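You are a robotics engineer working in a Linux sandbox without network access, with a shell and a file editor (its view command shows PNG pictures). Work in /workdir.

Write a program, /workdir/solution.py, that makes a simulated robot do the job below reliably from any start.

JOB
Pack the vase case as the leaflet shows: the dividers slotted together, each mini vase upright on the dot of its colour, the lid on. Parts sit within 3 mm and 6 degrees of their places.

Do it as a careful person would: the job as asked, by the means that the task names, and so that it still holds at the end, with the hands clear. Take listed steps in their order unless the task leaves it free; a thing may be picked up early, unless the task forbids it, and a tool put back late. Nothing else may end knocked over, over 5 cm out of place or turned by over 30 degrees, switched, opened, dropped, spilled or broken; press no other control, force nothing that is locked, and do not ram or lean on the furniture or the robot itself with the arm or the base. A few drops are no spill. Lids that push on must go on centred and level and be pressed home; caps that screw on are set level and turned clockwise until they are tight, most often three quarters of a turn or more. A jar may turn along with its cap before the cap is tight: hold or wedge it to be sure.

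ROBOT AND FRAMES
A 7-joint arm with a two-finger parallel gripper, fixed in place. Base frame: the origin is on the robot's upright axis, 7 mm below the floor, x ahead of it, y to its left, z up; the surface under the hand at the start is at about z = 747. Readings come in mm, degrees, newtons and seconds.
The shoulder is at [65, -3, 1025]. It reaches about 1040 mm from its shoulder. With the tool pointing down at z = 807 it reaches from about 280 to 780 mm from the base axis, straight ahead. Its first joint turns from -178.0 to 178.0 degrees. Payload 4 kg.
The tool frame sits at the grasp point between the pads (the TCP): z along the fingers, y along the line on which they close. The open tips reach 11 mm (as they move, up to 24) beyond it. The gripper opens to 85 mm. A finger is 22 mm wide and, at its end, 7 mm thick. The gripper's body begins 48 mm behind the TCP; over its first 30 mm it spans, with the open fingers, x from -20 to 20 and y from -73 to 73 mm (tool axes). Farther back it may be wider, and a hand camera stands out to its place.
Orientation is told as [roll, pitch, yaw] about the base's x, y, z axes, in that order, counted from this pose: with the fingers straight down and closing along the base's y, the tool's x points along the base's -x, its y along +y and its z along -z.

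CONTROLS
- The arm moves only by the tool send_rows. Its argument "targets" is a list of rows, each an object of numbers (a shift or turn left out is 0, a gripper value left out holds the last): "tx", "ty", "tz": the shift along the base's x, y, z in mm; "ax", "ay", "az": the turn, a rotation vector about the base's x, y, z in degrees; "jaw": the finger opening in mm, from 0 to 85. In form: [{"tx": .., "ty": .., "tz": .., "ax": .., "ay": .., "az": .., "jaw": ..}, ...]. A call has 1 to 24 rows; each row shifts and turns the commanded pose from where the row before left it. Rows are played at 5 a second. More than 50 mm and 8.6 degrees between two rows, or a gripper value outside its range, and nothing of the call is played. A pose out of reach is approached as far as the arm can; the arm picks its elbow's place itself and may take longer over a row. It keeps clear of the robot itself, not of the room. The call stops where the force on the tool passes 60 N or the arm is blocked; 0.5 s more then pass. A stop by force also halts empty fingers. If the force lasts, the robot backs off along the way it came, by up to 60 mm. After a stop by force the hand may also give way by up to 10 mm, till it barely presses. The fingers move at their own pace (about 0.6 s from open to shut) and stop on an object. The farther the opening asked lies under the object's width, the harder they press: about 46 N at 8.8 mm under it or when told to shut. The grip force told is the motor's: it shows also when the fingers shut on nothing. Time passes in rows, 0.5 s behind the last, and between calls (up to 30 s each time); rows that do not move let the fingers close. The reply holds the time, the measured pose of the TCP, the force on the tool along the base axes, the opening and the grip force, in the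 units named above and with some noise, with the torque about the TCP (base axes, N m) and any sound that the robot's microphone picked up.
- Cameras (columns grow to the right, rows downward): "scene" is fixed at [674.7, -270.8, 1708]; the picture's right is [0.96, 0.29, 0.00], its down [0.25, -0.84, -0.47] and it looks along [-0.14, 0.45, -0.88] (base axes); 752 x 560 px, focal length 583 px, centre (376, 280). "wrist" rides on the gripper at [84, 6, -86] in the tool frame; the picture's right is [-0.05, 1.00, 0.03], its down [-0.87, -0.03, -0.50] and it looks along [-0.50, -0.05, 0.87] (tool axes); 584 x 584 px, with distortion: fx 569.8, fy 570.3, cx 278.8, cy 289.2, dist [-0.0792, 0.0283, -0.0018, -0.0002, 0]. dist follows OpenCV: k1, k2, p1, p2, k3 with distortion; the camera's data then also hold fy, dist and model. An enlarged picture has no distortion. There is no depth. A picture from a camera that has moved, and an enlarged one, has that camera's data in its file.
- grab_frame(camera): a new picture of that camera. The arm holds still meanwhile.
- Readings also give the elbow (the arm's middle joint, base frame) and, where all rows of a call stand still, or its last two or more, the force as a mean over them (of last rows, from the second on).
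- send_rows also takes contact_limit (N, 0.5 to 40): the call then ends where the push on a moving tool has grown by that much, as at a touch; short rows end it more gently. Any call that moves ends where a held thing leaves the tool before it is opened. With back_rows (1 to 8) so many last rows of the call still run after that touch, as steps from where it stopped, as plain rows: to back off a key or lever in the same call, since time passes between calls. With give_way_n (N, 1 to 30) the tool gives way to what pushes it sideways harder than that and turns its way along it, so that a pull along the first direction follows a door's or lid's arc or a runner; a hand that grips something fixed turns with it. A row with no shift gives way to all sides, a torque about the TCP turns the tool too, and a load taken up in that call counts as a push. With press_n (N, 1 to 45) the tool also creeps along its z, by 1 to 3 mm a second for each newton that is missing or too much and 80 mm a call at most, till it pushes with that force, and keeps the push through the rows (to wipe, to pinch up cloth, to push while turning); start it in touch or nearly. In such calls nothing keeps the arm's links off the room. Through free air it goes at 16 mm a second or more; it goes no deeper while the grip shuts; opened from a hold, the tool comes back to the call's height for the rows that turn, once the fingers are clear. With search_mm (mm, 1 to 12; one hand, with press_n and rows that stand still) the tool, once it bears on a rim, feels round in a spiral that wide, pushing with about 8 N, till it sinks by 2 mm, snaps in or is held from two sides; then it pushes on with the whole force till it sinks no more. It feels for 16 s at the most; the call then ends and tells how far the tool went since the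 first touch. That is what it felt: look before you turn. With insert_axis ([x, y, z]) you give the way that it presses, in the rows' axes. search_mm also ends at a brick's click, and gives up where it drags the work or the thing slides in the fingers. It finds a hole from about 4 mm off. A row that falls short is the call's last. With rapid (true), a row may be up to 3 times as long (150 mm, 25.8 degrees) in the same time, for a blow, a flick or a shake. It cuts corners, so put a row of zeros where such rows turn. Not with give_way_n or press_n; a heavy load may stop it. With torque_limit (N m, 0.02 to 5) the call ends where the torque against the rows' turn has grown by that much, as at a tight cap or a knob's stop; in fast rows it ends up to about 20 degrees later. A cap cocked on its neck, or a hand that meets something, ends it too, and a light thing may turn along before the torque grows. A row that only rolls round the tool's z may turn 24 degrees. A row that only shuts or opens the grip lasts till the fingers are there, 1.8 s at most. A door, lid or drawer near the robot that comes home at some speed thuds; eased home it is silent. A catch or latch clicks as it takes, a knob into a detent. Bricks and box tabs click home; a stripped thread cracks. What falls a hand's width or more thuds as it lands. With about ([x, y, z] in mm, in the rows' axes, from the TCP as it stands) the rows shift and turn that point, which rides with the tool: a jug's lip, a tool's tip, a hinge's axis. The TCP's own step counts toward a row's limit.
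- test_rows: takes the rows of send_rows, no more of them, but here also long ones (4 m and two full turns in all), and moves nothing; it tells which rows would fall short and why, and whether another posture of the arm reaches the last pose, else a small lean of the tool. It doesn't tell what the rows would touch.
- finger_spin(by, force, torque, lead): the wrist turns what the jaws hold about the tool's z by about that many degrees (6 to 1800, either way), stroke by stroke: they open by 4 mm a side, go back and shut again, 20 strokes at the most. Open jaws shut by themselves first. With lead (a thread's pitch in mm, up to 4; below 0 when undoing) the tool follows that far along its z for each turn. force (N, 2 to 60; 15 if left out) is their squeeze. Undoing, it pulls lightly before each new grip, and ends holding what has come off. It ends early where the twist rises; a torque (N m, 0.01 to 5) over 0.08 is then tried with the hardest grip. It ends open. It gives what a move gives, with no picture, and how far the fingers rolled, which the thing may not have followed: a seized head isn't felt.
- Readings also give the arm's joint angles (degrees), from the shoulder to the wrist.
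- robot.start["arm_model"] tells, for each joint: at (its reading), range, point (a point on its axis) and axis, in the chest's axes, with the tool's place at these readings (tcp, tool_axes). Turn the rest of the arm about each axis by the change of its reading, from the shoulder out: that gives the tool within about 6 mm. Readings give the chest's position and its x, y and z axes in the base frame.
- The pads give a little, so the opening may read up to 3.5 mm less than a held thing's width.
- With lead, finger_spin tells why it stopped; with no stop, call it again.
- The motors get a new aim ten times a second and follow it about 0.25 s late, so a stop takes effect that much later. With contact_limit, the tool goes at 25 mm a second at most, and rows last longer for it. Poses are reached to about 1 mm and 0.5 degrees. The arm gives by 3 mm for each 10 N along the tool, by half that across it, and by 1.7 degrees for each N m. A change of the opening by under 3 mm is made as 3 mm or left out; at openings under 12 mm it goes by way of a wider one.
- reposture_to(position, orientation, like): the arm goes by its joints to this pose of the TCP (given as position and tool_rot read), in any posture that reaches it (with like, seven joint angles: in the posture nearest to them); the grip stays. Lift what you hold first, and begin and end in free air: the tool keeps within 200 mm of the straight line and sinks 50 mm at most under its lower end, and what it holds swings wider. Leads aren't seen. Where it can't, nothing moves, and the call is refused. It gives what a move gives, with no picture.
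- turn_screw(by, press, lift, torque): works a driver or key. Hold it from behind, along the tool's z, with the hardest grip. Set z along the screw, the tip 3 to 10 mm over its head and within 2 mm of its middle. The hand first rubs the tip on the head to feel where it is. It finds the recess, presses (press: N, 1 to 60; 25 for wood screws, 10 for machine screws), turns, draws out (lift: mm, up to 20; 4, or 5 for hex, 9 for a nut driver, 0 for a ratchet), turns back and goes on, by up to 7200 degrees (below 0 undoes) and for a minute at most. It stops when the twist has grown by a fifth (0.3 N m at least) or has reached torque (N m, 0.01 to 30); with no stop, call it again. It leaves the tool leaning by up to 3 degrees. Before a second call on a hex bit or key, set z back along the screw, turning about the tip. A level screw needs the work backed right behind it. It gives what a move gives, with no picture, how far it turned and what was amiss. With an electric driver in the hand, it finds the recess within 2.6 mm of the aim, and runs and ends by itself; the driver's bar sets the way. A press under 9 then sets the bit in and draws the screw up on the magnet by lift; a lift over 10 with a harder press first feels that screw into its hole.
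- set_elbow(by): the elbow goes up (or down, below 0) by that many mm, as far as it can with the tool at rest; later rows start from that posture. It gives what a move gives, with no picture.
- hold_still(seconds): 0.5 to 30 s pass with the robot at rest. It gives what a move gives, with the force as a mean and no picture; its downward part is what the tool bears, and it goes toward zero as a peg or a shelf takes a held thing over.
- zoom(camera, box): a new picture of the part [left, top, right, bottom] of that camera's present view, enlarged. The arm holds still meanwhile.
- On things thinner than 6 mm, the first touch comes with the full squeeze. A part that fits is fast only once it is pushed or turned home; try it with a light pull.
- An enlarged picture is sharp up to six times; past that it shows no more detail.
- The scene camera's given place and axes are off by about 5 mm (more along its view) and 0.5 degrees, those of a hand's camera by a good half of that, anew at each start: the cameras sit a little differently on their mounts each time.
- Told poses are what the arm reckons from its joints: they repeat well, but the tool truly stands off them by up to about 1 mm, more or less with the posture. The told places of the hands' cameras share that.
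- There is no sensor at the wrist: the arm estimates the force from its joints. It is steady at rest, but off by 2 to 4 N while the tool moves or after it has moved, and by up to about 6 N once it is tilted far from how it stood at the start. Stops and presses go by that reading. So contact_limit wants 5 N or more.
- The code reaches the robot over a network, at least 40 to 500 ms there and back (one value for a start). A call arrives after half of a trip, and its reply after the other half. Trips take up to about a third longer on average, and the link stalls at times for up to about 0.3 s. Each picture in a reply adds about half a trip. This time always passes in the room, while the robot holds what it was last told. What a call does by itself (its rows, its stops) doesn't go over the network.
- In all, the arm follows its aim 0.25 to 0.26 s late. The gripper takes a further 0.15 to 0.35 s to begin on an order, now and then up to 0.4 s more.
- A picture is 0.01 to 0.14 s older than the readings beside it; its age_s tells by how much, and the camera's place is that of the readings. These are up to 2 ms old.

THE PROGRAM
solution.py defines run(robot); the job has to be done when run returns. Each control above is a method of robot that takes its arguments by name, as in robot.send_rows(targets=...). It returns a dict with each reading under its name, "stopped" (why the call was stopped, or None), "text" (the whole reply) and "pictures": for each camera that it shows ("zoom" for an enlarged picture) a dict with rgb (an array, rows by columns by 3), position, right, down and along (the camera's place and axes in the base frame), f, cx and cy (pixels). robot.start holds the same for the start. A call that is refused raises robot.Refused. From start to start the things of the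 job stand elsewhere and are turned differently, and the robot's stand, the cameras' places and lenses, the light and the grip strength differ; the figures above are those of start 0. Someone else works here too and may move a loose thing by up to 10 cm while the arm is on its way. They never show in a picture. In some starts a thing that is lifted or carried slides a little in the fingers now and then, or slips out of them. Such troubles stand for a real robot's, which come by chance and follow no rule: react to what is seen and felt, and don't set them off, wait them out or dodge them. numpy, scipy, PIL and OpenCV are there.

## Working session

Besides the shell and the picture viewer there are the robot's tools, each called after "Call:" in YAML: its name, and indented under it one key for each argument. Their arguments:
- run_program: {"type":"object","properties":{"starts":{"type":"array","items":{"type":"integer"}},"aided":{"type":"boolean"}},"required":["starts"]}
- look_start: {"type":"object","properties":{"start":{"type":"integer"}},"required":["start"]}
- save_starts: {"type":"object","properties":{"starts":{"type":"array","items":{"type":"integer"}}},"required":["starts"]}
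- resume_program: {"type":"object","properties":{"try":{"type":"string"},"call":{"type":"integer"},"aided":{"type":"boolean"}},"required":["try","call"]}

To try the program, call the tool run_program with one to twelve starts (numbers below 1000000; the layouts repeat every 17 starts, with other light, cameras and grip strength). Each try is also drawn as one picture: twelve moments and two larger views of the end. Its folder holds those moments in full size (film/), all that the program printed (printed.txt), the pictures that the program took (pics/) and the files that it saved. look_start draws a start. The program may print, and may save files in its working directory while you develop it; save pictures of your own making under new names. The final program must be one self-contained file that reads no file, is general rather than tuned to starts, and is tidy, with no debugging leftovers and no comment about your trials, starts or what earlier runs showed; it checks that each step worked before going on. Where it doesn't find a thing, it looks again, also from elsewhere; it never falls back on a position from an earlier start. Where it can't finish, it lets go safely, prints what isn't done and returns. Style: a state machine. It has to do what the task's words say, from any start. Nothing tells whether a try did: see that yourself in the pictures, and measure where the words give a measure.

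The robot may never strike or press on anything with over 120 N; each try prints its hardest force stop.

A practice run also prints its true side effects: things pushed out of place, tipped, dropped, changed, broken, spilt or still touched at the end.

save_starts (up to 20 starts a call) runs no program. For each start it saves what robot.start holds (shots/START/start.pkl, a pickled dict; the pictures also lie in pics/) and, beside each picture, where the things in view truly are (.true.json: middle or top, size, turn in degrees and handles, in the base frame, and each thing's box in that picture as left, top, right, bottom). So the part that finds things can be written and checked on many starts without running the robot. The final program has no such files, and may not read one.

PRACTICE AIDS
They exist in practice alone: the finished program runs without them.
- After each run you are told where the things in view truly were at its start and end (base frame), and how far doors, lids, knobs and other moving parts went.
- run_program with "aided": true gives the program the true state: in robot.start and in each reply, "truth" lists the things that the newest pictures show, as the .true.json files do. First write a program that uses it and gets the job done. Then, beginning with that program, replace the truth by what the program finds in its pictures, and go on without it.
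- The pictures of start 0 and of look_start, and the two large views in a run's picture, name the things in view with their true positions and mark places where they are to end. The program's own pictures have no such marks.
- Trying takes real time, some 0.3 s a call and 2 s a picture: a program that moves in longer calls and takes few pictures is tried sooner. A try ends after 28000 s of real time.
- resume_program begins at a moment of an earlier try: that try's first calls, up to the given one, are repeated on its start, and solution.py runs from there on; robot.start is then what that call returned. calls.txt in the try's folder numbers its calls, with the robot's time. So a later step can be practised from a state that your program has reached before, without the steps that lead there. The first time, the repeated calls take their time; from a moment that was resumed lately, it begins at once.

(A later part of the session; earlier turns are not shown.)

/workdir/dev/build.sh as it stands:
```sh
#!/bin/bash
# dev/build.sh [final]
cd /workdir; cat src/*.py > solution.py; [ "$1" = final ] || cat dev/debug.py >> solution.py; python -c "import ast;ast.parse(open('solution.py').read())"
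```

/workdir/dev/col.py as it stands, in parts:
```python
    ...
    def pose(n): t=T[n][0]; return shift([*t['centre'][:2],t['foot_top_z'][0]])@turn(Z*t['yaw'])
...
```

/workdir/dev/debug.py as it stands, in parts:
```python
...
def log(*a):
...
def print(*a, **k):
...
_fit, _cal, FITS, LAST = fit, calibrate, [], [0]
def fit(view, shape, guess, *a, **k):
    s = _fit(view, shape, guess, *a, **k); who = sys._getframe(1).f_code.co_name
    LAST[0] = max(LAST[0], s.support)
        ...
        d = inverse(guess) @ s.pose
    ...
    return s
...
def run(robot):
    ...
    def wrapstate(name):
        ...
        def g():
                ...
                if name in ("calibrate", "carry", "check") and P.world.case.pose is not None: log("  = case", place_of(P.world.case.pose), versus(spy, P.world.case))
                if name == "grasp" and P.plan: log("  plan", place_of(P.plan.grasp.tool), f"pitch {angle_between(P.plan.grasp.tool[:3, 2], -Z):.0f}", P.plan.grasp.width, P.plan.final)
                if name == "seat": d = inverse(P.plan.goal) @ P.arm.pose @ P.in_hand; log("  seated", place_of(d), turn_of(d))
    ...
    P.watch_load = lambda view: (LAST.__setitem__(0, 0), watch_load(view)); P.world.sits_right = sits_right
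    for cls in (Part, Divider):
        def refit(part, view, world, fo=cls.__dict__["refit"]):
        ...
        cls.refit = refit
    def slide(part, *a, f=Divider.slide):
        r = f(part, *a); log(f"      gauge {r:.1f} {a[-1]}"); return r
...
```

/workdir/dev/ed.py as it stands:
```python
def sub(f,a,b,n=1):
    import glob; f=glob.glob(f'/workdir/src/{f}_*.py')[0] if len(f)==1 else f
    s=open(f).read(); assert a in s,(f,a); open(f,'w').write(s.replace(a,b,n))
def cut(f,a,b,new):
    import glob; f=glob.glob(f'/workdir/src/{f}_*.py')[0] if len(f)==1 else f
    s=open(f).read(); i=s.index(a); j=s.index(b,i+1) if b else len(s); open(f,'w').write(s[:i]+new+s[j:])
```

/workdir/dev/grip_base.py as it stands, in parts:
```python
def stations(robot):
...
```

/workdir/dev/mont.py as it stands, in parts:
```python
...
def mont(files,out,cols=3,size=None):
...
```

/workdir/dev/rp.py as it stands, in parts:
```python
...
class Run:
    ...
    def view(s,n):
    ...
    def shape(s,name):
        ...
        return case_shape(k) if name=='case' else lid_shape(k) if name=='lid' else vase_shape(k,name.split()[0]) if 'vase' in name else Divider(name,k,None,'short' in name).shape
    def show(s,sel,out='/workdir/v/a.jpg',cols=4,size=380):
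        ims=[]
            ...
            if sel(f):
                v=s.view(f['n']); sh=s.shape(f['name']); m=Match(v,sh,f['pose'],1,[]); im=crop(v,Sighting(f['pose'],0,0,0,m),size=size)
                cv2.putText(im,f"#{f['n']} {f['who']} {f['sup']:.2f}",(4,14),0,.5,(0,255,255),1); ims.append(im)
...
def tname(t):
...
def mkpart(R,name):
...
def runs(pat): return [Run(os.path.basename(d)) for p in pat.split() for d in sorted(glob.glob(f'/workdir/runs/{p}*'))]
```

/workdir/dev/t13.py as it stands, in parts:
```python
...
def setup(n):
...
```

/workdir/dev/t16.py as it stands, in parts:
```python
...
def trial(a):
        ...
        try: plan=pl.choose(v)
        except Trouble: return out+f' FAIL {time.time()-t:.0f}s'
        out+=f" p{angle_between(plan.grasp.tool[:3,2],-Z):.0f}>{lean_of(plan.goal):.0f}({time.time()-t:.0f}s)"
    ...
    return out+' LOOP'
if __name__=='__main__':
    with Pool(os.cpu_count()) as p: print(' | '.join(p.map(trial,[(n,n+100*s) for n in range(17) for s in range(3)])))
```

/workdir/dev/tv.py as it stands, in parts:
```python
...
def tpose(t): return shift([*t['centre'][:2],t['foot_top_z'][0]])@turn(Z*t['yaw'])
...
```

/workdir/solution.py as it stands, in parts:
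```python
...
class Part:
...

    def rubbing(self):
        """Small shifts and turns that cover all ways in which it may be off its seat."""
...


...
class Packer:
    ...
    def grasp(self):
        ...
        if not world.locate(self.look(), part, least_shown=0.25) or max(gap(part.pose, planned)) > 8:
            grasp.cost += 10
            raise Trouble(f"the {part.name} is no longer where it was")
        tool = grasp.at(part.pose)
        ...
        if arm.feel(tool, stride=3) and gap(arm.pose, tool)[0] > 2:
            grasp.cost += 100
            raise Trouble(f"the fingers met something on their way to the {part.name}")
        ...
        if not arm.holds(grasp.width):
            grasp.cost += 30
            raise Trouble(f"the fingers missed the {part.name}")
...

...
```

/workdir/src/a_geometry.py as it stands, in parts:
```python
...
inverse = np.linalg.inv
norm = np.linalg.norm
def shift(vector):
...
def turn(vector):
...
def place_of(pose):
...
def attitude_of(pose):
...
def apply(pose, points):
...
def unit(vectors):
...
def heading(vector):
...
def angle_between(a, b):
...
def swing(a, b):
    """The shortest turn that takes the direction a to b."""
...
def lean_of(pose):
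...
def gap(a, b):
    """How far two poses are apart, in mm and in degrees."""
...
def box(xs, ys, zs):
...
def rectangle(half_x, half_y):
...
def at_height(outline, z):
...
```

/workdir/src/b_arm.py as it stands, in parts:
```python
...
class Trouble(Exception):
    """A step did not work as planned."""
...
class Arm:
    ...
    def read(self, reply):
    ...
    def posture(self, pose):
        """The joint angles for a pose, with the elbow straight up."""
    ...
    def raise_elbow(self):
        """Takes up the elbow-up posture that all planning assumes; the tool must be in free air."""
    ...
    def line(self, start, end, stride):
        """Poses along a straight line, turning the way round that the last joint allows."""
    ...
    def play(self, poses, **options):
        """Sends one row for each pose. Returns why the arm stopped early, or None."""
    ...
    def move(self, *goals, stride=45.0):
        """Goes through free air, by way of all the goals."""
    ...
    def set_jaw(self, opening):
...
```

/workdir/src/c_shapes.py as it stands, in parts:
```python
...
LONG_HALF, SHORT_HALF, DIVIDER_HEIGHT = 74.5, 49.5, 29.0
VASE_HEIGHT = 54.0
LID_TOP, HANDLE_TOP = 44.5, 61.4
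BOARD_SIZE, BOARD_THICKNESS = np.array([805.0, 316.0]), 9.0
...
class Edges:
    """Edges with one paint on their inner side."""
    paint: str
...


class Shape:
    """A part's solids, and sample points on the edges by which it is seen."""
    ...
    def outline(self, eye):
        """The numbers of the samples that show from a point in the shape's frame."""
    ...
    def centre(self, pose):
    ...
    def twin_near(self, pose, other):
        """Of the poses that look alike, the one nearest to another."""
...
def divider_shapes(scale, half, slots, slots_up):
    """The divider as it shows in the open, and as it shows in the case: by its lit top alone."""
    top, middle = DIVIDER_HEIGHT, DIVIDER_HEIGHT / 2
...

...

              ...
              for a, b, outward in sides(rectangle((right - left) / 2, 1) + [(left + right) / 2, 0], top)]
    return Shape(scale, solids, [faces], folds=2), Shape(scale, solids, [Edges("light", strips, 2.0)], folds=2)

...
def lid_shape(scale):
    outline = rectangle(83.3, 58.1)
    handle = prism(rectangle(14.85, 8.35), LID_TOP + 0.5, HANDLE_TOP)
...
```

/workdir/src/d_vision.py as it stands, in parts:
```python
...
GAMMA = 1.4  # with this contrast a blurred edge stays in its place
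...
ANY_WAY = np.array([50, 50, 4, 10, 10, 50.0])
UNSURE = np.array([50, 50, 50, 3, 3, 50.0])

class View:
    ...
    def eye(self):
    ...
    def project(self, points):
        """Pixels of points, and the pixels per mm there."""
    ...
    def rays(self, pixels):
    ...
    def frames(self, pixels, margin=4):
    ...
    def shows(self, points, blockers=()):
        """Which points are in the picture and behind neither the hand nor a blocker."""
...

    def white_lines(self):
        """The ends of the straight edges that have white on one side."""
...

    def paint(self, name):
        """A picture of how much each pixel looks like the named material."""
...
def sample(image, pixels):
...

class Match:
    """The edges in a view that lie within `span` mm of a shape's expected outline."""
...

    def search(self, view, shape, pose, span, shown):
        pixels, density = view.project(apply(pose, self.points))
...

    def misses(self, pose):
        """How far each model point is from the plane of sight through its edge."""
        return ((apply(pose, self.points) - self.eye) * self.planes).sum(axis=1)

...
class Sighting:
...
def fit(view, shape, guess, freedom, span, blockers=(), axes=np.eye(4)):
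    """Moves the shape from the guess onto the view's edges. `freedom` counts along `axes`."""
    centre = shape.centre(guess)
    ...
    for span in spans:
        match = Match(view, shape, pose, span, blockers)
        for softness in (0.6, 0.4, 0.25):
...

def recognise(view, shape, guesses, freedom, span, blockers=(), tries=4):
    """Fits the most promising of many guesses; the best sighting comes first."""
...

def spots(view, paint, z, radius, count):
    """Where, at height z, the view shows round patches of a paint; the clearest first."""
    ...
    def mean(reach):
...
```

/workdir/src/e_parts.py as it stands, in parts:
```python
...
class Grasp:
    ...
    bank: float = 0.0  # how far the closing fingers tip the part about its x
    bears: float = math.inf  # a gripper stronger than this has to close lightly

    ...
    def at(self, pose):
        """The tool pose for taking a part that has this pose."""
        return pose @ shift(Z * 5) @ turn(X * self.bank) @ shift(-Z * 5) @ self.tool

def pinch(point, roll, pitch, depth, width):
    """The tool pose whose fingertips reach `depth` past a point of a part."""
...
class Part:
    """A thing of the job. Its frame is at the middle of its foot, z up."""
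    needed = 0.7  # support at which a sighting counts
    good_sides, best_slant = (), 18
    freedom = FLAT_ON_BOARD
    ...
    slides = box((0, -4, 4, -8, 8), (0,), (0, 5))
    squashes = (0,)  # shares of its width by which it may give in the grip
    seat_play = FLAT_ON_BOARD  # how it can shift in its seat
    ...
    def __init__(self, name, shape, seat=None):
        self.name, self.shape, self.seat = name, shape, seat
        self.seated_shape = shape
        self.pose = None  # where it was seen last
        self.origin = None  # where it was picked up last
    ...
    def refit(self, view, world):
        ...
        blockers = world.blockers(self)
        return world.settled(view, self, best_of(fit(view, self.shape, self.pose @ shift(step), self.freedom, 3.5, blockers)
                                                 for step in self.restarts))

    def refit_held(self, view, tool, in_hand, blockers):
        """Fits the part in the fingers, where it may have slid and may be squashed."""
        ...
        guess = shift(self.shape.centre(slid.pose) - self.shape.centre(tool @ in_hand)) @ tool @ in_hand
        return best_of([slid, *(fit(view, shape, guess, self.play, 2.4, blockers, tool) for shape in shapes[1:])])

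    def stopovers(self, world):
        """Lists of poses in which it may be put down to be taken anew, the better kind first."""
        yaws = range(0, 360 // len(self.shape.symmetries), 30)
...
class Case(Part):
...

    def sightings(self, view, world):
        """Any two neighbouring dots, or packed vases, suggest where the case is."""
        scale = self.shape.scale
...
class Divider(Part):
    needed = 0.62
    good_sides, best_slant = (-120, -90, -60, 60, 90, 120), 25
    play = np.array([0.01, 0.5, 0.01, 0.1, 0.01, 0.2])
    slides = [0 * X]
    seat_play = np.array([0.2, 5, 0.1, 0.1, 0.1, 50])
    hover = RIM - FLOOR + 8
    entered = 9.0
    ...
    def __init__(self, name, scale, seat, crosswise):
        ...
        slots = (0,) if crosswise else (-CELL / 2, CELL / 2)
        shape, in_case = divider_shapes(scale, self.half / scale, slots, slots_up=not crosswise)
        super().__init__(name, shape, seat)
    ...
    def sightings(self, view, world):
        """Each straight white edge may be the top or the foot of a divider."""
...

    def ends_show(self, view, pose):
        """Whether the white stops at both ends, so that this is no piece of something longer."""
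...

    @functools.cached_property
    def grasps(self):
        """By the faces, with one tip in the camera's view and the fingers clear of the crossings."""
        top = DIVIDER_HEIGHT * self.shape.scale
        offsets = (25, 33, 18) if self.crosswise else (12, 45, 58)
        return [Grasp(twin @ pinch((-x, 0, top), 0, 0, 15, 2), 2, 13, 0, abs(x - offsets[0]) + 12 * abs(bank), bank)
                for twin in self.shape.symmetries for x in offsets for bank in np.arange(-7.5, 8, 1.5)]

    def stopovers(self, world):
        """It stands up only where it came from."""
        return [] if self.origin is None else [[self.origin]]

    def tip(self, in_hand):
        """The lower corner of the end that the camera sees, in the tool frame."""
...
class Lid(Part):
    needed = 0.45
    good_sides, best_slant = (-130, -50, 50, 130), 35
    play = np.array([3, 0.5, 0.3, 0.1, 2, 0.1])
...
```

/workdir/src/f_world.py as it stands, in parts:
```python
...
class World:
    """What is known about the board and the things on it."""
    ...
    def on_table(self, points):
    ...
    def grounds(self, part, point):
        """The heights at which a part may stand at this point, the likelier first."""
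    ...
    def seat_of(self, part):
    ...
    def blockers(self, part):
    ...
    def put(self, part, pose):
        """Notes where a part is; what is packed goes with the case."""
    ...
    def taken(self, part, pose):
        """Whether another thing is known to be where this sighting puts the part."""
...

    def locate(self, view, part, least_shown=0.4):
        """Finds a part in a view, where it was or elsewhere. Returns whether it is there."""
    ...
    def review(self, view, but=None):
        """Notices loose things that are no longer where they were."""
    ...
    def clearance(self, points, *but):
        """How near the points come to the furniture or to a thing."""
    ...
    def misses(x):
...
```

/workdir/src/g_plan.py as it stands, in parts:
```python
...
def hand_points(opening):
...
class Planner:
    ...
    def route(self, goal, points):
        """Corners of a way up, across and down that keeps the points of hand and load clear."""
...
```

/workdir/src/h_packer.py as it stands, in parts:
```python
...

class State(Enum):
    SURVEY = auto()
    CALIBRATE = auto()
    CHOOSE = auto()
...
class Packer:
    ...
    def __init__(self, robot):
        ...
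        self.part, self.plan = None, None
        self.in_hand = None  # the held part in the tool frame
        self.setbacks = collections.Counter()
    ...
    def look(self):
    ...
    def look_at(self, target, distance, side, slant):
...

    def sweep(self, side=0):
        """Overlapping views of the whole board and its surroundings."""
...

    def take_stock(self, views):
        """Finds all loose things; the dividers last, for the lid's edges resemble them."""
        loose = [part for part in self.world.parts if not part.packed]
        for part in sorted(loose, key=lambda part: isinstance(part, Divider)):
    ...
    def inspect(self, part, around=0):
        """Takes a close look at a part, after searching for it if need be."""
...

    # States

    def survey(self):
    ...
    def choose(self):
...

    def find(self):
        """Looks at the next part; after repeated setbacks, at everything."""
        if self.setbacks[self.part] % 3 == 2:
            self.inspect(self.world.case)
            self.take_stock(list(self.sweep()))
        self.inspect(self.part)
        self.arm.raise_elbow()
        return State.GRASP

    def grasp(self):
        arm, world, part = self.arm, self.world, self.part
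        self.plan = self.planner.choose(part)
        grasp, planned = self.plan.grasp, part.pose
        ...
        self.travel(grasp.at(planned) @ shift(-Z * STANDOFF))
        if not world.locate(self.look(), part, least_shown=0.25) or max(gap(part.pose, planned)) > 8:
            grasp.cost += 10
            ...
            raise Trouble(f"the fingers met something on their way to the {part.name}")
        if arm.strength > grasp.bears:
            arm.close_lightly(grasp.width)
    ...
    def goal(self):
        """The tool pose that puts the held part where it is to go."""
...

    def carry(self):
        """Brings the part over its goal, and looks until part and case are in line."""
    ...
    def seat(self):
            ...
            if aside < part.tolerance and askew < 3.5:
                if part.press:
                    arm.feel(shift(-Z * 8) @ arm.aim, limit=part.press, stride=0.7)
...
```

```bash
cd /workdir/dev && cat > drops.py <<'E'
from rp import *
def drops():
    for R in runs('020'):
        for m in re.finditer(r'DROP (.*?) (\d+) \[(.*?)\]',R.log):
            ns=[p for p in R.pics if p>int(m[2])][:5]; spot=np.array(m[3].split(),float)
            ts=[t for t in R.calls[ns[0]-1][2]['truth'] if m[1].split()[-2] in t['name']]
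            yield R,m[1],ns,spot,min(ts,key=lambda t:norm((t['centre']-spot)[:2]))
if __name__=='__main__':
    ims=[]
    for R,name,ns,spot,t in drops():
        v=R.view(ns[1]); c=v.project(np.array(t['centre']))[0]; im=cv2.getRectSubPix((v.rgb[...,::-1]*255).astype(np.uint8),(400,400),tuple(map(float,c)))
        cv2.putText(im,f"{R.d[-3:]} {name[:3]} t{t['tilt']}",(4,24),0,.8,(0,255,255),2); ims.append(im)
    mont(ims,'/workdir/v/a.jpg',6,260)
E
python drops.py; python summ.py 020
```

```text
020_start102 NOT DONE   
020_start105 NOT DONE   
020_start106 NOT DONE   
020_start108 NOT DONE   
020_start111 NOT DONE   
020_start113 NOT DONE   #26 calibrate:views of case do not agree; #104 grasp:held thing left tool; commanded pose
```

View /workdir/v/a.jpg

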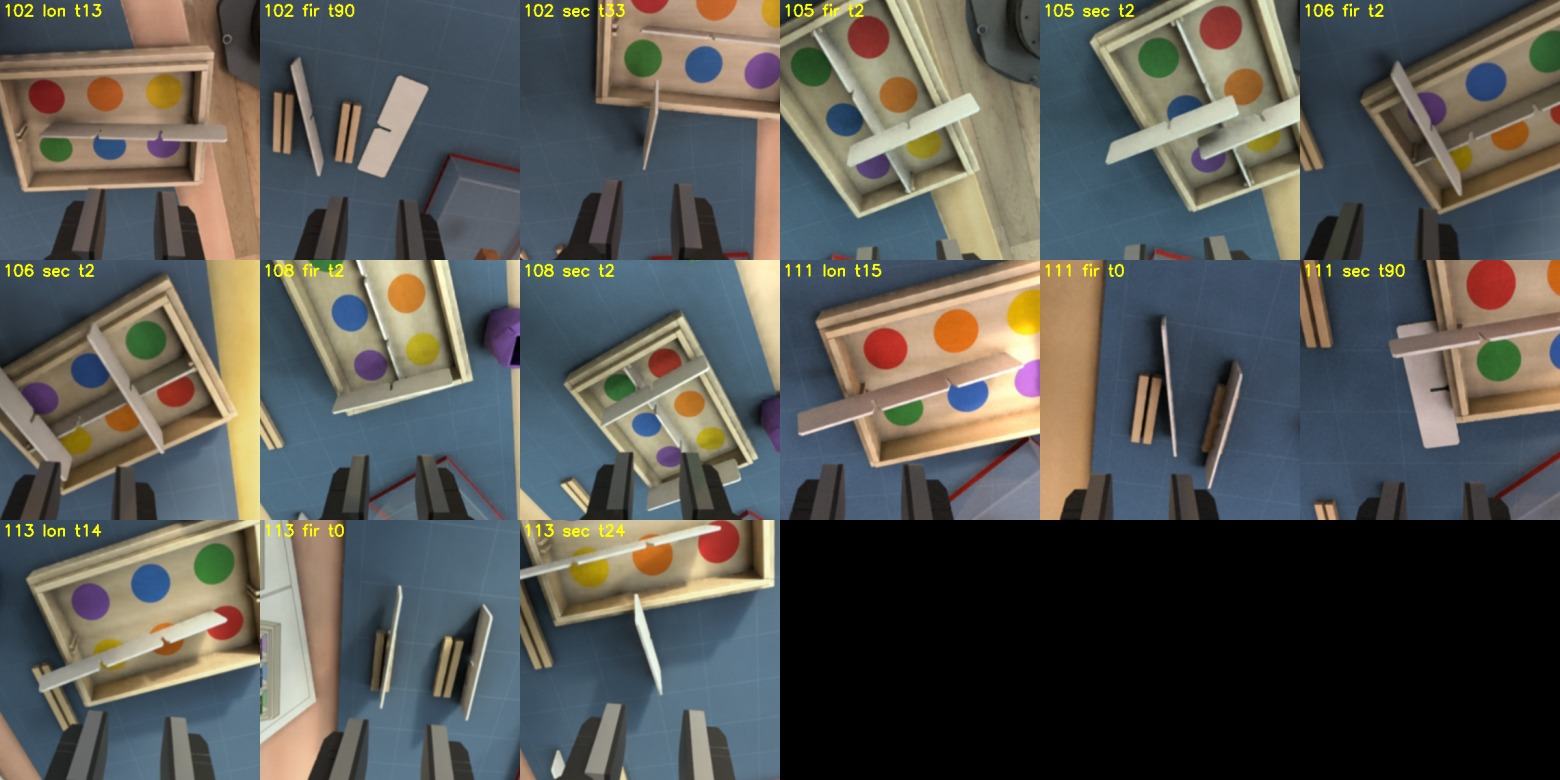

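```bash
cd /workdir && cp -r src /tmp/src_bak1 && cd dev && python - <<'E'
from ed import *
cut('d','    def white_lines(self):','    def paint(self','''    @functools.cached_property
    def lines(self):
        """The ends of the straight edges."""
        found = cv2.createLineSegmentDetector().detect((self.rgb.min(axis=2) * 255).astype(np.uint8))[0]
        return np.zeros((1, 2, 2)) if found is None else found.reshape(-1, 2, 2)

    def white_lines(self):
        """The lines that have white on one side."""
        across = unit(self.lines[:, 1] - self.lines[:, 0])[:, ::-1] * [1, -1]
        beside = self.lines.mean(axis=1, keepdims=True) + across[:, None] * np.array([[-2], [-1], [1], [2]])
        return self.lines[sample(self.paint("white"), beside).max(axis=1) > 0.85]

''')
cut('d','class Match:','    def misses(self','''def edges_near(view, shape, pose, span, shown):
    """For the shown samples of a shape: the plane of sight through the likeliest edge, its weight, and mm per pixel."""
    points, owners = shape.points[shown], shape.owners[shown]
    pixels, density = view.project(apply(pose, points))
    along = unit(view.project(apply(pose, points + 0.1 * shape.tangents[shown]))[0] - pixels)
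    outward = view.project(apply(pose, points + 0.1 * shape.outward[shown]))[0] - pixels
    across = along[:, ::-1] * [1, -1]
    across *= np.where((across * outward).sum(axis=1, keepdims=True) < 0, -1, 1)
    reach = np.clip(span * density, 2.5, 60)[:, None]
    steps = np.arange(-math.ceil(reach.max()) - 3, math.ceil(reach.max()) + 4)
    lines = pixels[:, None] + across[:, None] * steps[:, None]

    colours = sum(sample(view.rgb, lines + k * along[:, None]) for k in (-1, 1)) / 2 + 0.01
    change = norm(colours[:, 3:-1] ** GAMMA - colours[:, 1:-3] ** GAMMA, axis=2)
    before, here, after = change[:, :-2], change[:, 1:-1], change[:, 2:]
    contrast = norm(np.sqrt(colours[:, 4:-2]) - np.sqrt(colours[:, 2:-4]), axis=2)
    score = (here >= before) * (here > after) * np.clip((contrast - 0.012) / (contrast + 0.03), 0, 1)
    for number, group in enumerate(shape.groups):
        own = owners == number
        if group.paint and own.any():
            paint = sample(view.paint(group.paint), lines[own])
            inner = np.maximum(paint[:, :-6], paint[:, 1:-5])
            outer = np.minimum(paint[:, 6:], paint[:, 5:-1])
            fall = inner * (1 - 0.6 * outer) if group.paint == "wood" else (inner - outer - 0.02) / 0.12
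            score[own] *= np.clip(fall, 0, 1)
    steps = steps[3:-3]
    best = (score * np.clip(1 - 0.6 * (steps / reach) ** 2, 0, 1)).argmax(axis=1)
    pick = np.arange(len(best)), best
    bend = np.maximum(2 * here[pick] - before[pick] - after[pick], 1e-6)
    offsets = steps[best] + np.clip((after[pick] - before[pick]) / (2 * bend), -0.5, 0.5)
    found = pixels + across * offsets[:, None]
    return unit(np.cross(view.rays(found), view.rays(found + along))), score[pick], 1 / density


class Match:
    """The edges in some views that lie within `span` mm of a shape's expected outline."""

    def __init__(self, views, shape, pose, span, blockers):
        outlines = [shape.outline(apply(inverse(pose), view.eye)) for view in views]
        shown = [outline[view.shows(apply(pose, shape.points[outline]), blockers)] for view, outline in zip(views, outlines)]
        source = np.repeat(range(len(views)), list(map(len, shown)))
        self.possible = sum(map(len, outlines))
        self.points, self.owners = shape.points[np.concatenate(shown)], shape.owners[np.concatenate(shown)]
        self.eyes = np.array([view.eye for view in views])[source]
        self.planes, self.weights, self.grain = np.zeros((len(source), 3)), np.zeros(len(source)), np.ones(len(source))
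        for number in set(source):
            own = source == number
            self.planes[own], self.weights[own], self.grain[own] = edges_near(views[number], shape, pose, span, shown[number])

''')
sub('d','(apply(pose, self.points) - self.eye)','(apply(pose, self.points) - self.eyes)')
sub('d','''def fit(view, shape''','''def fit(views, shape''')
sub('d',"onto the view's edges","onto the views' edges")
sub('d','Match(view, shape','Match(views, shape',9)
sub('d','def recognise(view,','def recognise(views,')
sub('d','(fit(view, shape, guess','(fit(views, shape, guess')
for f in 'efh':
    sub(f,'fit(view, self.shape','fit([view], self.shape',9) if f=='e' else None
import re,glob
for f in glob.glob('/workdir/src/[efh]_*.py'):
    s=open(f).read(); s=re.sub(r'(?<![a-z_])(fit|recognise)\(view,',r'\1([view],',s); open(f,'w').write(s)
sub('d','''def spots(view''','''def space_lines(first, second, least=15.0):
    """The ends of all stretches in space on which a line of one view may be a line of the other."""
    a, b = (view.rays(view.lines[norm(view.lines[:, 1] - view.lines[:, 0], axis=1) > 1.5 * least]) for view in (first, second))
    i, j = np.indices((len(a), len(b))).reshape(2, -1)
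    planes_a, planes_b = unit(np.cross(a[i, 0], a[i, 1])), unit(np.cross(b[j, 0], b[j, 1]))

    def cut(view, rays, other, planes):
        rates = np.einsum("nek,nk->ne", rays, planes)
        return view.eye + rays * ((planes @ (other.eye - view.eye))[:, None] / np.where(rates == 0, 1e-12, rates))[..., None]

    ends = np.concatenate([cut(first, a[i], second, planes_b), cut(second, b[j], first, planes_a)], axis=1)
    way = np.cross(planes_a, planes_b)
    order = np.einsum("nek,nk->ne", ends, way).argsort(axis=1)
    ends = np.take_along_axis(ends, order[..., None], axis=1)
    shared = (order[:, 0] // 2 != order[:, 1] // 2) & (norm(ends[:, 2] - ends[:, 1], axis=1) > least)
    return ends[shared & (norm(way, axis=1) > 0.2), 1:3]


def on_lines(view, ends):
    """Which stretches in space run along a line of the view."""
    start, way = view.lines[:, 0], view.lines[:, 1] - view.lines[:, 0]
    offsets = view.project(ends)[0][:, :, None] - start
    aside = abs((offsets * unit(way[:, ::-1] * [1, -1])).sum(axis=3)).max(axis=1)
    along = np.clip((offsets * unit(way)).sum(axis=3), 0, norm(way, axis=1))
    return ((aside < 3) & (abs(along[:, 1] - along[:, 0]) > 15)).any(axis=1)


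def spots(view''')
sub('c','''    """Edges with one paint on their inner side."""''','''    """Edges with one paint on their inner side; without a paint, any edge will do."""''')
sub('c','''    """The divider as it shows in the open, and as it shows in the case: by its lit top alone."""''','''    """The divider as it shows on the board, in any light, and in its seat: there by its lit top alone."""''')
sub('c','''    return Shape(scale, solids, [faces], folds=2), Shape(scale, solids, [Edges("light", strips, 2.0)], folds=2)''','''    return [Shape(scale, solids, [edges], folds=2) for edges in (faces, replace(faces, paint=""), Edges("light", strips, 2.0))]''')
cut('e','        shape, in_case = divider_shapes','    def sightings(self, view, world):\n        """Each straight','''        shape, self.any_light, seated = divider_shapes(scale, self.half / scale, slots, slots_up=not crosswise)
        super().__init__(name, shape, seat)
        self.seated_shape = seated

''')
sub('/workdir/dev/rp.py','Match(v,','Match([v],')
sub('/workdir/dev/debug.py','for cls in (Part, Divider):','for cls in (Part,):')
E
cat > t18.py <<'E'
from drops import *
def world_of(R,n,t):
    W=World(R.level); W.case=Case(R.k); T=[]
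    for c in [R.start]+[c[2] for c in R.calls[:n]]:
        if isinstance(c,dict) and c.get('truth'): new=c['truth']; T=[u for u in T if u['name'] not in [x['name'] for x in new]]+new
    for u in T:
        nm=tname(u)
        if 'board' in u['name']: W.board=shift([*u['centre'][:2],R.level])@turn(Z*u['yaw'])
        if not nm or u['centre']==t['centre'] or u['tilt']>3: continue
        p=W.case if nm=='case' else mkpart(R,nm); p.pose=shift(u['centre'])@turn(Z*u['yaw'])@shift(-p.shape.middle); p.missing=False
        if nm!='case': W.parts.append(p)
    return W
if __name__=='__main__':
  for R,name,ns,spot,t in drops():
    V=[R.view(n) for n in ns[1:]]; W=world_of(R,ns[0],t); t0=time.time()
    E=np.vstack([space_lines(a,b) for a,b in itertools.combinations(V,2)]); n0=len(E)
    E=E[((E[...,2]>R.level-12)&(E[...,2]<R.level+110)).all(axis=1)]; n1=len(E)
    c=sum(on_lines(v,E) for v in V); d=E[:,1]-E[:,0]
    good=(norm(E.mean(1)-t['centre'],axis=1)<t['size'][0]/2)&(abs((np.degrees(np.arctan2(d[:,1],d[:,0]))-t['yaw']+90)%180-90)<3)&(abs(norm(np.cross(E.mean(1)-t['centre'],unit(d)),axis=1)-14.5)<2)
    good&=abs((E.mean(1)-t['centre'])@(Z if t['tilt']>80 else apply(turn(Z*t['yaw']),Y)))<2.5
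    print(R.d[-3:],name[:3],n0,n1,[(int((c>=k).sum()),int((good&(c>=k)).sum())) for k in (2,3,4)],round(time.time()-t0,1), norm(d[good],axis=1).max(initial=0).round())
E
python t18.py
```

```text
102 lon 10064 2395 [(1522, 43), (599, 42), (300, 41)] 0.4 45.0
102 fir 5080 1138 [(779, 12), (234, 12), (102, 12)] 0.2 96.0
102 sec 6715 1921 [(1110, 9), (368, 9), (136, 9)] 0.3 95.0
105 fir 12329 2875 [(1796, 21), (435, 17), (159, 12)] 0.6 95.0
105 sec 10783 3143 [(1810, 24), (484, 21), (196, 14)] 0.5 96.0
106 fir 7376 2256 [(1496, 26), (402, 22), (163, 20)] 0.3 98.0
106 sec 9504 2671 [(1738, 25), (457, 23), (171, 22)] 0.4 98.0
108 fir 8490 2089 [(1354, 19), (415, 16), (140, 14)] 0.3 97.0
108 sec 9191 2111 [(1326, 18), (454, 18), (206, 14)] 0.3 97.0
111 lon 8848 2580 [(1649, 45), (432, 42), (199, 34)] 0.4 80.0
111 fir 2472 484 [(396, 10), (158, 10), (61, 9)] 0.1 100.0
111 sec 8163 2355 [(1475, 7), (316, 7), (108, 6)] 0.3 98.0
113 lon 8115 2094 [(1261, 35), (426, 34), (159, 22)] 0.3 43.0
113 fir 6610 1773 [(1118, 7), (449, 5), (257, 2)] 0.3 93.0
113 sec 6666 1965 [(1228, 9), (349, 9), (139, 7)] 0.3 90.0
```

```bash
cd /workdir/dev && python - <<'E'
from ed import *
sub('e','''    def ends_show(self''','''    def sightings_in_space(self, views, world):
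        """Any free edge on which the views agree may be a long side of the divider, however it lies."""
        ends = np.vstack([space_lines(*pair) for pair in itertools.combinations(views, 2)])
        ends = ends[(abs(ends[..., 2] - world.level - 50) < 62).all(axis=1) & world.on_table(ends).all(axis=1)]
        worth = (sum(on_lines(view, ends) for view in views) - 2.5) * np.sqrt(norm(ends[:, 1] - ends[:, 0], axis=1))
        edges = []
        for a, b in ends[np.argsort(-worth)[:(worth > 0).sum()]]:
            new = all(norm(apply(inverse(edge), [a, b])[:, 1:], axis=1).max() > 3 for edge in edges)
            if new and norm(b - a) < 2 * self.half + 5 and world.clearance((a + b)[None] / 2, self) > 0.7:
                edges.append(shift((a + b) / 2) @ turn(Z * heading(b - a)) @ turn(Y * (angle_between(unit(b - a), Z) - 90)))

        def best(guesses, tries):
            free = [guess for guess in guesses if world.clearance(self.shape.centre(guess)[None], self) > -1]
            return recognise(views, self.any_light, free, ANYHOW, 3, world.blockers(self), tries)

        rough = best([edge @ turn(X * roll) for edge in edges[:30] for roll in range(0, 360, 30)], tries=10)
        flip = shift(2 * self.shape.middle) @ turn(X * 180)
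        changes = [shift(X * x) @ way_up for x in np.arange(-self.half, self.half, 4) for way_up in (np.eye(4), flip)]
        return [seen for sighting in rough for seen in best([sighting.pose @ change for change in changes], tries=2)]

    def ends_show(self''')
sub('d','''UNSURE = ''','''ANYHOW = np.full(6, 50.0)
UNSURE = ''')
E
cat > t19.py <<'E'
from t18 import *
from multiprocessing import Pool
D=list(drops())
def one(i):
    R,name,ns,spot,t=D[i]
    V=[R.view(n) for n in ns[1:]]; W=world_of(R,ns[0],t); t0=time.time(); p=mkpart(R,name)
    S=sorted(p.sightings_in_space(V,W),key=lambda s:-s.merit); o=f"{R.d[-3:]} {name[:3]} t{t['tilt']} {time.time()-t0:.0f}s"; seen=[]
    for s in S:
        if any(max(gap(p.shape.twin_near(s.pose,q),q))<2 for q in seen) or len(seen)>2: continue
        seen.append(s.pose); o+=f" | {(p.shape.centre(s.pose)-t['centre']).round().astype(int)} {lean_of(s.pose):.0f} m{s.merit} s{s.support:.2f} e{s.error:.2f} c{W.clearance(apply(s.pose,p.shape.skin)):.0f}"
    return o
if __name__=='__main__':
    with Pool(2) as P: print('\n'.join(P.map(one,range(len(D)))))
E
OMP_NUM_THREADS=1 python t19.py
```

```text
102 lon t13 13s | [0 0 1] 13 m725 s0.98 e0.20 c1 | [0 0 1] 167 m642 s0.92 e0.26 c0 | [-1  1  0] 13 m475 s0.81 e0.42 c-1
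102 fir t90 7s | [-1  0  0] 95 m545 s1.00 e0.10 c-0 | [-1  0  0] 85 m431 s0.89 e0.20 c-1 | [58 40 21] 1 m253 s0.79 e0.34 c-0
102 sec t33 8s | [0 1 0] 33 m492 s0.97 e0.18 c-0 | [0 1 0] 147 m456 s0.94 e0.21 c-0 | [ 0  0 -2] 33 m400 s0.89 e0.27 c-3
105 fir t2 10s | [0 0 0] 2 m509 s0.98 e0.17 c0 | [0 0 0] 178 m441 s0.92 e0.22 c0 | [-18  58 -10] 120 m174 s0.66 e0.51 c-1
105 sec t2 11s | [ 0  1 -1] 2 m516 s0.99 e0.12 c1 | [ 0  1 -1] 178 m457 s0.93 e0.17 c2 | [ 4 -5  1] 28 m136 s0.63 e0.46 c4
106 fir t2 10s | [0 1 0] 2 m504 s0.98 e0.16 c2 | [0 1 0] 178 m463 s0.94 e0.20 c-0 | [-15  31 -11] 109 m136 s0.63 e0.53 c-2
106 sec t2 10s | [0 1 0] 2 m466 s0.96 e0.22 c0 | [0 1 0] 178 m419 s0.91 e0.26 c0 | [-30 -25 -15] 99 m161 s0.65 e0.50 c-0
108 fir t2 10s | [-1  0 -1] 2 m478 s0.97 e0.19 c-0 | [-2  0 -4] 2 m312 s0.81 e0.34 c-1 | [ 48 -44   3] 179 m273 s0.78 e0.39 c3
108 sec t2 10s | [-2  0  1] 2 m462 s0.95 e0.17 c0 | [-2  0  1] 178 m404 s0.89 e0.23 c2 | [ 17   2 -15] 85 m249 s0.77 e0.41 c-2
111 lon t15 14s | [0 0 0] 15 m647 s0.97 e0.21 c-0 | [0 0 0] 165 m558 s0.91 e0.26 c-0 | [ 1  0 -1] 15 m334 s0.75 e0.45 c-2
111 fir t0 8s | [0 0 0] 0 m402 s0.88 e0.21 c-0 | [0 0 0] 180 m382 s0.86 e0.22 c-0 | [ 0 -1 -6] 176 m269 s0.76 e0.35 c-7
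111 sec t90 9s | [ 0 -1  0] 84 m403 s0.94 e0.18 c-1 | [ 10 -64  45] 165 m382 s0.90 e0.29 c1 | [ 10 -64  45] 15 m337 s0.85 e0.32 c1
113 lon t14 13s | [-1  0  0] 14 m680 s0.95 e0.20 c-0 | [-1  0  0] 13 m372 s0.74 e0.40 c0 | [ 24 -62  10] 177 m104 s0.58 e0.52 c-0
113 fir t0 8s | [0 0 0] 0 m453 s0.93 e0.18 c7 | [0 0 0] 180 m440 s0.92 e0.20 c7 | [ 57  43 -14] 8 m335 s0.82 e0.40 c-7
113 sec t24 8s | [0 0 1] 24 m403 s0.90 e0.22 c-0 | [0 0 1] 156 m376 s0.86 e0.26 c-0 | [ 0  0 -2] 24 m280 s0.78 e0.33 c-3
```

```bash
cd /workdir/dev && python - <<'E'
from ed import *
open('/workdir/src/d_vision.py','a').write('''
def lump(views, paint, middle, radius):
    """Where, near a point, all views show a lump of a paint."""
    step = 5.0
    across, up = np.arange(-150, 151, step), np.arange(-40, 91, step)
    grid = middle + np.stack(np.meshgrid(across, across, up), axis=-1)
    pixels = [view.project(grid.reshape(len(across), -1, 3))[0] for view in views]
    seen = np.sort([sample(view.paint(paint), at) * view.frames(at) for view, at in zip(views, pixels)], axis=0)
    strength = (seen[:2] ** 2).sum(axis=0).reshape(grid.shape[:3])
    near, far = (ndimage.gaussian_filter(strength, reach * radius / step) for reach in (0.6, np.array([1.6, 1.6, 0.6])))
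    return grid.reshape(-1, 3)[(near - 1.2 * far).argmax()]

''')
sub('e','''    bears: float = math.inf''','''    sink: float = 0.0  # how much deeper the fingers go, to bear on the ground
    bears: float = math.inf''')
sub('e','''        return pose @ shift(Z * 5) @ turn(X * self.bank) @ shift(-Z * 5) @ self.tool''','''        hinge = Z * (5 if abs(self.bank) < 10 else 0)
        return pose @ shift(hinge) @ turn(X * self.bank) @ shift(-hinge) @ self.tool''')
sub('e','''    squashes = (0,)  # shares''','''    ups = ((Z, 5),)  # its directions that may point up at rest, and within how many degrees they seem to
    squashes = (0,)  # shares''')
sub('e','''        self.seated_shape = shape
''','''        self.any_light = self.seated_shape = shape
''')
sub('e','''    def refit_held(self''','''    def tumbled(self, views, world, mark, point, attitudes):
        """Sightings of the part with its mark at a point, in any of these attitudes."""
        guesses = [shift(point) @ attitude @ shift(-mark) for attitude in attitudes]
        return recognise(views, self.shape, guesses, ANYHOW, 11, world.blockers(self), tries=12)

    def refit_held(self''')
sub('e','def sightings_in_space(self, views, world):','def sightings_in_space(self, views, world, near):')
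sub('e','''(abs(ends[..., 2] - world.level - 50) < 62).all(axis=1) & world.on_table(ends).all(axis=1)]''','''(abs(ends - near - Z * 30) < [250, 250, 62]).all(axis=(1, 2))]''')
cut('e','''        """By the faces, with one tip''','    def tip(self','''        """By the faces, with one tip in the camera's view and the fingers clear of the crossings; or by the edges."""
        top = DIVIDER_HEIGHT * self.shape.scale
        offsets = (25, 33, 18) if self.crosswise else (12, 45, 58)
        slants = [(0, bank) for bank in (*np.arange(-7.5, 8, 1.5), -16, 16, -24, 24)]
        slants += itertools.product((-15, 15, -30, 30), (0, -7, 7))
        grasps = []
        for twin in self.shape.symmetries:
            for x, (pitch, bank) in itertools.product(offsets, slants):
                cost = abs(x - offsets[0]) + 12 * abs(bank) + 4 * abs(pitch)
                grasps.append(Grasp(twin @ pinch((-x, 0, top), 0, pitch, 15, 2), 2, max(13, 1.5 * abs(bank)), 0, cost, bank))
            for x, pitch in itertools.product((12, -12, 38, -38), (0, -15, 15)):
                tool = twin @ shift((-x, 0, top / 2)) @ turn(X * 90) @ pinch(Z * 0.2 * abs(pitch), 0, pitch, 0, top)
                grasps += [Grasp(tool @ turn(Z * roll), top, top + 7, top - 4.5, abs(x) + 20 * abs(pitch), sink=3.5)
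                           for roll in (0, 180)]
        return grasps

    def stopovers(self, world):
        """Held by its edges, it is laid across a corner of the lid, where the fingers can get at its faces."""
        lid, scale = world.parts[-1], self.shape.scale
        flat = turn(Z * 90) @ turn(X * 90) @ shift(-self.shape.middle)
        poses = [lid.pose @ shift(corner * scale) @ turn(Z * (heading(np.sign(corner)) + askew)) @ flat
                 for corner in at_height(rectangle(*(LID_HALF - 11)), LID_TOP + 1) for askew in (0, -25, 25) if not lid.missing]
        return super().stopovers(world) + [[pose for pose in poses if world.clearance(apply(pose, self.shape.skin), self, lid) > 5]]

''')
sub('e','''    def stopovers(self, world):
        attitudes =''','''    def sightings_in_space(self, views, world, near):
        attitudes = [turn(Z * yaw) @ turn(Y * lean) @ turn(Z * roll) for lean in range(0, 181, 30)
                     for yaw in range(0, 360, 30 if lean % 180 else 360) for roll in (0, 30, 60)]
        return self.tumbled(views, world, self.shape.middle, lump(views, self.colour, near, 24), attitudes)

    def stopovers(self, world):
        attitudes =''')
sub('e','''    @functools.cached_property
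    def grasps(self):
        scale = self.shape.scale
        tips''','''    def sightings_in_space(self, views, world, near):
        tilts = [0 * X, *(axis * angle for axis in (X, Y) for angle in (-30, -15, 15, 30))]
        attitudes = [turn(Z * yaw) @ turn(tilt) for yaw in range(0, 180, 9) for tilt in tilts]
        handle = Z * (LID_TOP + HANDLE_TOP) / 2 * self.shape.scale
        return self.tumbled(views, world, handle, lump(views, "handle", near + Z * 35, 12), attitudes)

    @functools.cached_property
    def grasps(self):
        scale = self.shape.scale
        tips''')
sub('c','LID_TOP, HANDLE_TOP = 44.5, 61.4','LID_HALF, LID_TOP, HANDLE_TOP = np.array([83.3, 58.1]), 44.5, 61.4')
sub('c','rectangle(83.3, 58.1)','rectangle(*LID_HALF)')
sub('f','''    def locate(self''','''    def discover_in_space(self, views, part, near):
        """Searches views of one place from several sides for a part in any attitude. Returns whether it is there."""
        sightings = part.sightings_in_space(views, self, near)
        if part.pose is not None:
            sightings.append(fit(views, part.any_light, part.pose, ANYHOW, 4, self.blockers(part)))
        for sighting in sorted(sightings, key=lambda sighting: -sighting.merit - 8 * sighting.pose[2, 2]):
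            if sighting.support > part.needed_in_space and sighting.shown > 0.3 and not self.taken(part, sighting.pose):
                part.shape = part.any_light
                self.put(part, self.grounded(part, sighting.pose))
                return True
        return False

    def grounded(self, part, pose):
        """The pose, set flat on the ground if it nearly is."""
        centre = part.shape.centre(pose)
        for (up, doubt), level in itertools.product(part.ups, self.grounds(part, centre)):
            tilt = swing(pose[:3, :3] @ up, Z)
            resting = part.shape.resting(turn(tilt) @ attitude_of(pose), centre * [1, 1, 0] + Z * level)
            if norm(tilt) < doubt and norm(part.shape.centre(resting) - centre) < 2.5:
                return resting
        return pose

    def locate(self''')
sub('e','''    needed = 0.7  # support at which a sighting counts
''','''    needed, needed_in_space = 0.7, 0.62  # support at which a sighting counts, in one view and in several
''')
sub('e','''    needed = 0.62
''','''    needed, needed_in_space = 0.62, 0.82
''')
sub('e','''    slides = [0 * X]
''','''    slides = [0 * X]
    ups = ((Z, 2), (Y, 10), (-Y, 10))
''')
sub('e','''    needed = 0.45
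''','''    needed, needed_in_space = 0.45, 0.45
''')
cut('h','    def sweep(self','    def search(self','''    def stations(self):
        return [apply(self.world.board, X * share * self.world.board_half[0]) for share in (-0.8, 0, 0.8)]

    def sweep(self, side=0):
        """Overlapping views of the whole board and its surroundings."""
        return (self.look_at(station, 500, side, 10) for station in self.stations())

''')
sub('h','''    # States
''','''    def study(self, part, places):
        """Looks at each place from all round, for a part that may have fallen. Returns whether it was found."""
        for place in places:
            near = place * [1, 1, 0] + Z * (self.world.level + 20)
            views = [self.look_at(near, 230 + part.shape.radius + 60 * (len(places) > 1), *wish) for wish in STUDY_VIEWS]
            self.world.review(views[-1], but=part)
            if self.world.discover_in_space(views, part, near):
                return True
        return False

    # States
''')
sub('h','''

class State(Enum)''','''STUDY_VIEWS = ((-90, 25), (0, 35), (90, 25), (0, 0))  # side and slant


class State(Enum)''')
cut('h','    def find(self):','        self.arm.raise_elbow()','''    def find(self):
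        """Looks at the next part; after a setback from all round, and after repeated ones at everything."""
        part, setbacks = self.part, self.setbacks[self.part]
        places = [part.shape.centre(part.pose)] if setbacks and part.pose is not None else []
        if setbacks % 3 == 2:
            self.inspect(self.world.case)
            self.take_stock(list(self.sweep()), but=part)
            places += self.stations()
        self.studied = self.study(part, places)
        if not self.studied:
            self.inspect(part)
''')
sub('h','def take_stock(self, views):','def take_stock(self, views, but=None):')
sub('h','loose = [part for part in self.world.parts if not part.packed]','loose = [part for part in self.world.parts if not part.packed and part is not but]')
sub('h','''        if not world.locate(self.look(), part, least_shown=0.25) or max(gap(part.pose, planned)) > 8:''','''        if self.studied:
            world.review(self.look())
        else:
            part.missing = not world.locate(self.look(), part, least_shown=0.25)
        if part.missing or max(gap(part.pose, planned)) > 8:''')
sub('h','''        if arm.strength > grasp.bears:''','''        if grasp.sink:
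            arm.play(arm.line(arm.aim, tool @ shift(Z * grasp.sink), 1))
        if arm.strength > grasp.bears:''')
sub('h','''        self.in_hand = None''','''        self.studied = False  # whether the part's pose is known from several sides
        self.in_hand = None''')
sub('h','if part.press:','if part.press and self.plan.final:')
sub('h','def carry(self):','def carry(self):')
sub('/workdir/dev/debug.py','''    def slide(part''','''    dis = P.world.discover_in_space
    def discover_in_space(views, part, near):
        LAST[0] = 0; r = dis(views, part, near); log("      study", part.name, r, f"{LAST[0]:.2f}"); return r
    P.world.discover_in_space = discover_in_space
    def slide(part''')
sub('/workdir/dev/debug.py','P.plan.grasp.width, P.plan.final)','f"w {P.plan.grasp.width:.1f} bank {P.plan.grasp.bank}", P.plan.final, place_of(P.plan.goal))')
E
cat > t20.py <<'E'
"""flat dividers anywhere: simulate plan chains"""
from t13 import *
from multiprocessing import Pool
def trial(a):
    n,seed=a; rng=np.random.default_rng(seed); P,ok=setup(n); W=P.world; pl=P.planner; k=rng.integers(0,3)
    for p in W.parts[:k]: p.pose=W.seat_of(p); p.packed=True
    v=W.parts[k]
    if v.pose is None or W.parts[-1].missing: return ''
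    for _ in range(100):
        s=rng.random(); q=v.shape.resting(turn(Z*(heading(v.pose[:,0])+rng.normal(0,40)))@turn(X*rng.choice([-90,90])),(place_of(v.pose)*s+(1-s)*place_of(W.case.pose)+rng.normal(0,20,3))*[1,1,0]+Z*W.level)
        if W.clearance(apply(q,v.shape.skin)+Z*3,v)>2: break
    W.put(v,q); out=f"{n} {v.name[:3]} c{W.clearance(apply(q,v.shape.skin)+Z*15,v):.0f}:"
    for i in range(5):
        t=time.time()
        try: plan=pl.choose(v)
        except Trouble: return out+f' FAIL {time.time()-t:.0f}s'
        out+=f" w{plan.grasp.width:.0f}b{plan.grasp.bank}>{lean_of(plan.goal):.0f}({time.time()-t:.0f}s)"
        if plan.final: return out+str(P.arm.posture(plan.grasp.at(v.pose))[3:].round())
        W.put(v,shift([*rng.normal(0,1.5,2),0])@plan.goal@turn(rng.normal(0,1,3)))
    return out+' LOOP'
if __name__=='__main__':
    with Pool(os.cpu_count()) as p: print('\n'.join(p.map(trial,[(n,n+100*s) for n in range(17) for s in range(1)])))
E
time OMP_NUM_THREADS=1 python t20.py
```

```text
0 sec c15: w29b0.0>90(10s) w2b-16>0(0s)[100.  78.  76. -74.]
1 fir c15: w29b0.0>90(11s) w2b-16>0(0s)[130.  89.  73.  73.]
2 sec c8: w28b0.0>90(10s) w2b16>0(0s)[ 91.  57.  85. 110.]
3 sec c15: w29b0.0>90(9s) w2b-16>0(0s)[ 72.  56.  92. -59.]
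4 sec c15: w29b0.0>90(9s) w2b-16>0(0s)[ 87.  62.  84. -69.]
5 sec c15: w29b0.0>90(11s) w2b-16>0(0s)[108.  70.  76.  96.]
6 fir c9: w29b0.0>90(10s) w2b-16>0(0s)[115.  71.  75.  91.]
7 sec c15: w30b0.0>90(8s) w2b-16>0(0s)[ 66.  50.  99. 121.]
8 sec c17: w28b0.0>90(8s) w2b16>0(0s)[ 57.  62.  94. -48.]
9 fir c15: w30b0.0>90(10s) w2b-16>0(0s)[ 61.  58.  97. -53.]
10 sec c17: w28b0.0>90(8s) w2b16>0(0s)[131. -94.  76. 110.]
11 lon c5: w28b0.0>90(8s) w2b-16>0(0s)[  73.  -48.   97. -117.]
12 fir c4: FAIL 0s
13 sec c15: w29b0.0>90(10s) w2b-16>0(0s)[ 80.  47.  94. 114.]
14 lon c15: w29b0.0>90(10s) w2b-16>0(0s)[ 96.  71.  79. -73.]
15 sec c14: w30b0.0>90(10s) w2b-16>0(0s)[129. -78.  69. -77.]
16 fir c9: w30b0.0>90(10s) w2b-16>0(0s)[ 76.  59.  89. -60.]
real	1m21.472s
user	2m38.240s
sys	0m0.370s
```

```bash
cd /workdir/dev && cat > x2.py <<'E'

class Packer(Packer):
    def carry(self):
        part,arm,W=self.part,self.arm,self.world
        if not hasattr(self,'rng'): self.rng=np.random.default_rng(int(abs(W.case.pose[0,3])*1000)); self.had=set()
        rng=self.rng; first=part not in self.had; self.had.add(part)
        if not first or rng.random()>{Divider:.7,Vase:.4,Lid:1}[type(part)]: return super().carry()
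        pts=np.vstack([hand_points(round(arm.jaw)),apply(self.in_hand,part.shape.skin)])
        way=self.planner.route(shift(Z*part.hover)@self.goal(),pts); line=arm.line(way[0],way[2],5)
        s=1-rng.random()**1.6; tool=line[min(int(s*len(line)),len(line)-1)]@turn(rng.normal(0,2,3))
        if isinstance(part,Divider) and rng.random()<.6: tool=shift(Z*5)@tool@turn(X*rng.choice([-12,12]))
        arm.move(way[0],way[1],tool,stride=25); jaw=arm.jaw; arm.set_jaw(jaw+22); arm.set_jaw(jaw)
        log('DROP',part.name,len(self.robot.calls),place_of(arm.pose@self.in_hand))
        raise Trouble(f"DROP {part.name} {s:.2f}")
E
python - <<'E'
from rp import *
R=Run('020_start102'); ims=[]
T=R.start['truth']
for t in T:
    if 'divider' in t['name']:
        P=tpose(t); best=None
        for n in R.pics[-16:]:
            v=R.view(n)
            if v.shows(apply(P,box((-45,45),(-15,15),(0,12)))).all(): best=v
        if best is None: continue
        g=np.stack(np.meshgrid(np.arange(-60,60,.25),np.arange(-20,20,.25),12),-1)[:,:,0]
        im=(sample(best.rgb,best.project(apply(P,g))[0])[...,::-1]*255).astype(np.uint8).copy(); im[::40]=im[::40]//2; im[:,::40]=im[:,::40]//2; ims.append(im)
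cv2.imwrite('/workdir/v/a.jpg',np.vstack(ims))
E
```

```text
(no output)
```

View /workdir/v/a.jpg

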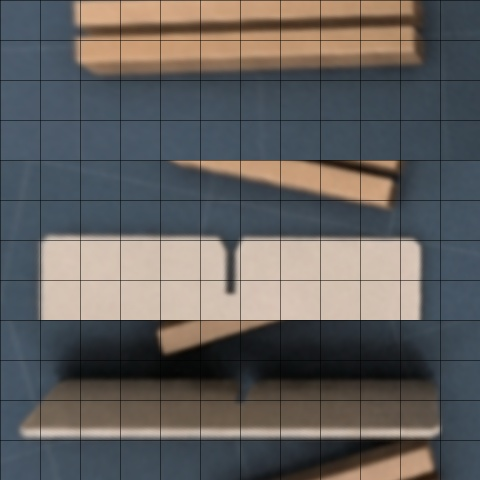

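```bash
cd /workdir/dev && python - <<'E'
from ed import *
sub('e','''    def rubbing(self):''','''    def distrust(self, grasp, penalty):
        """Raises the cost of all grasps that put the fingers where this one does."""
        for other in self.grasps:
            if gap(other.tool, grasp.tool)[0] < 1 and abs(other.tool[:3, 1] @ grasp.tool[:3, 1]) > 0.99:
                other.cost += penalty

    def rubbing(self):''')
sub('h','grasp.cost += 100','part.distrust(grasp, 100)')
sub('h','grasp.cost += 10\n','part.distrust(grasp, 10)\n')
sub('h','grasp.cost += 30','part.distrust(grasp, 30)')
E
./build.sh; cat x2.py >> ../solution.py
```

```text
(no output)
```

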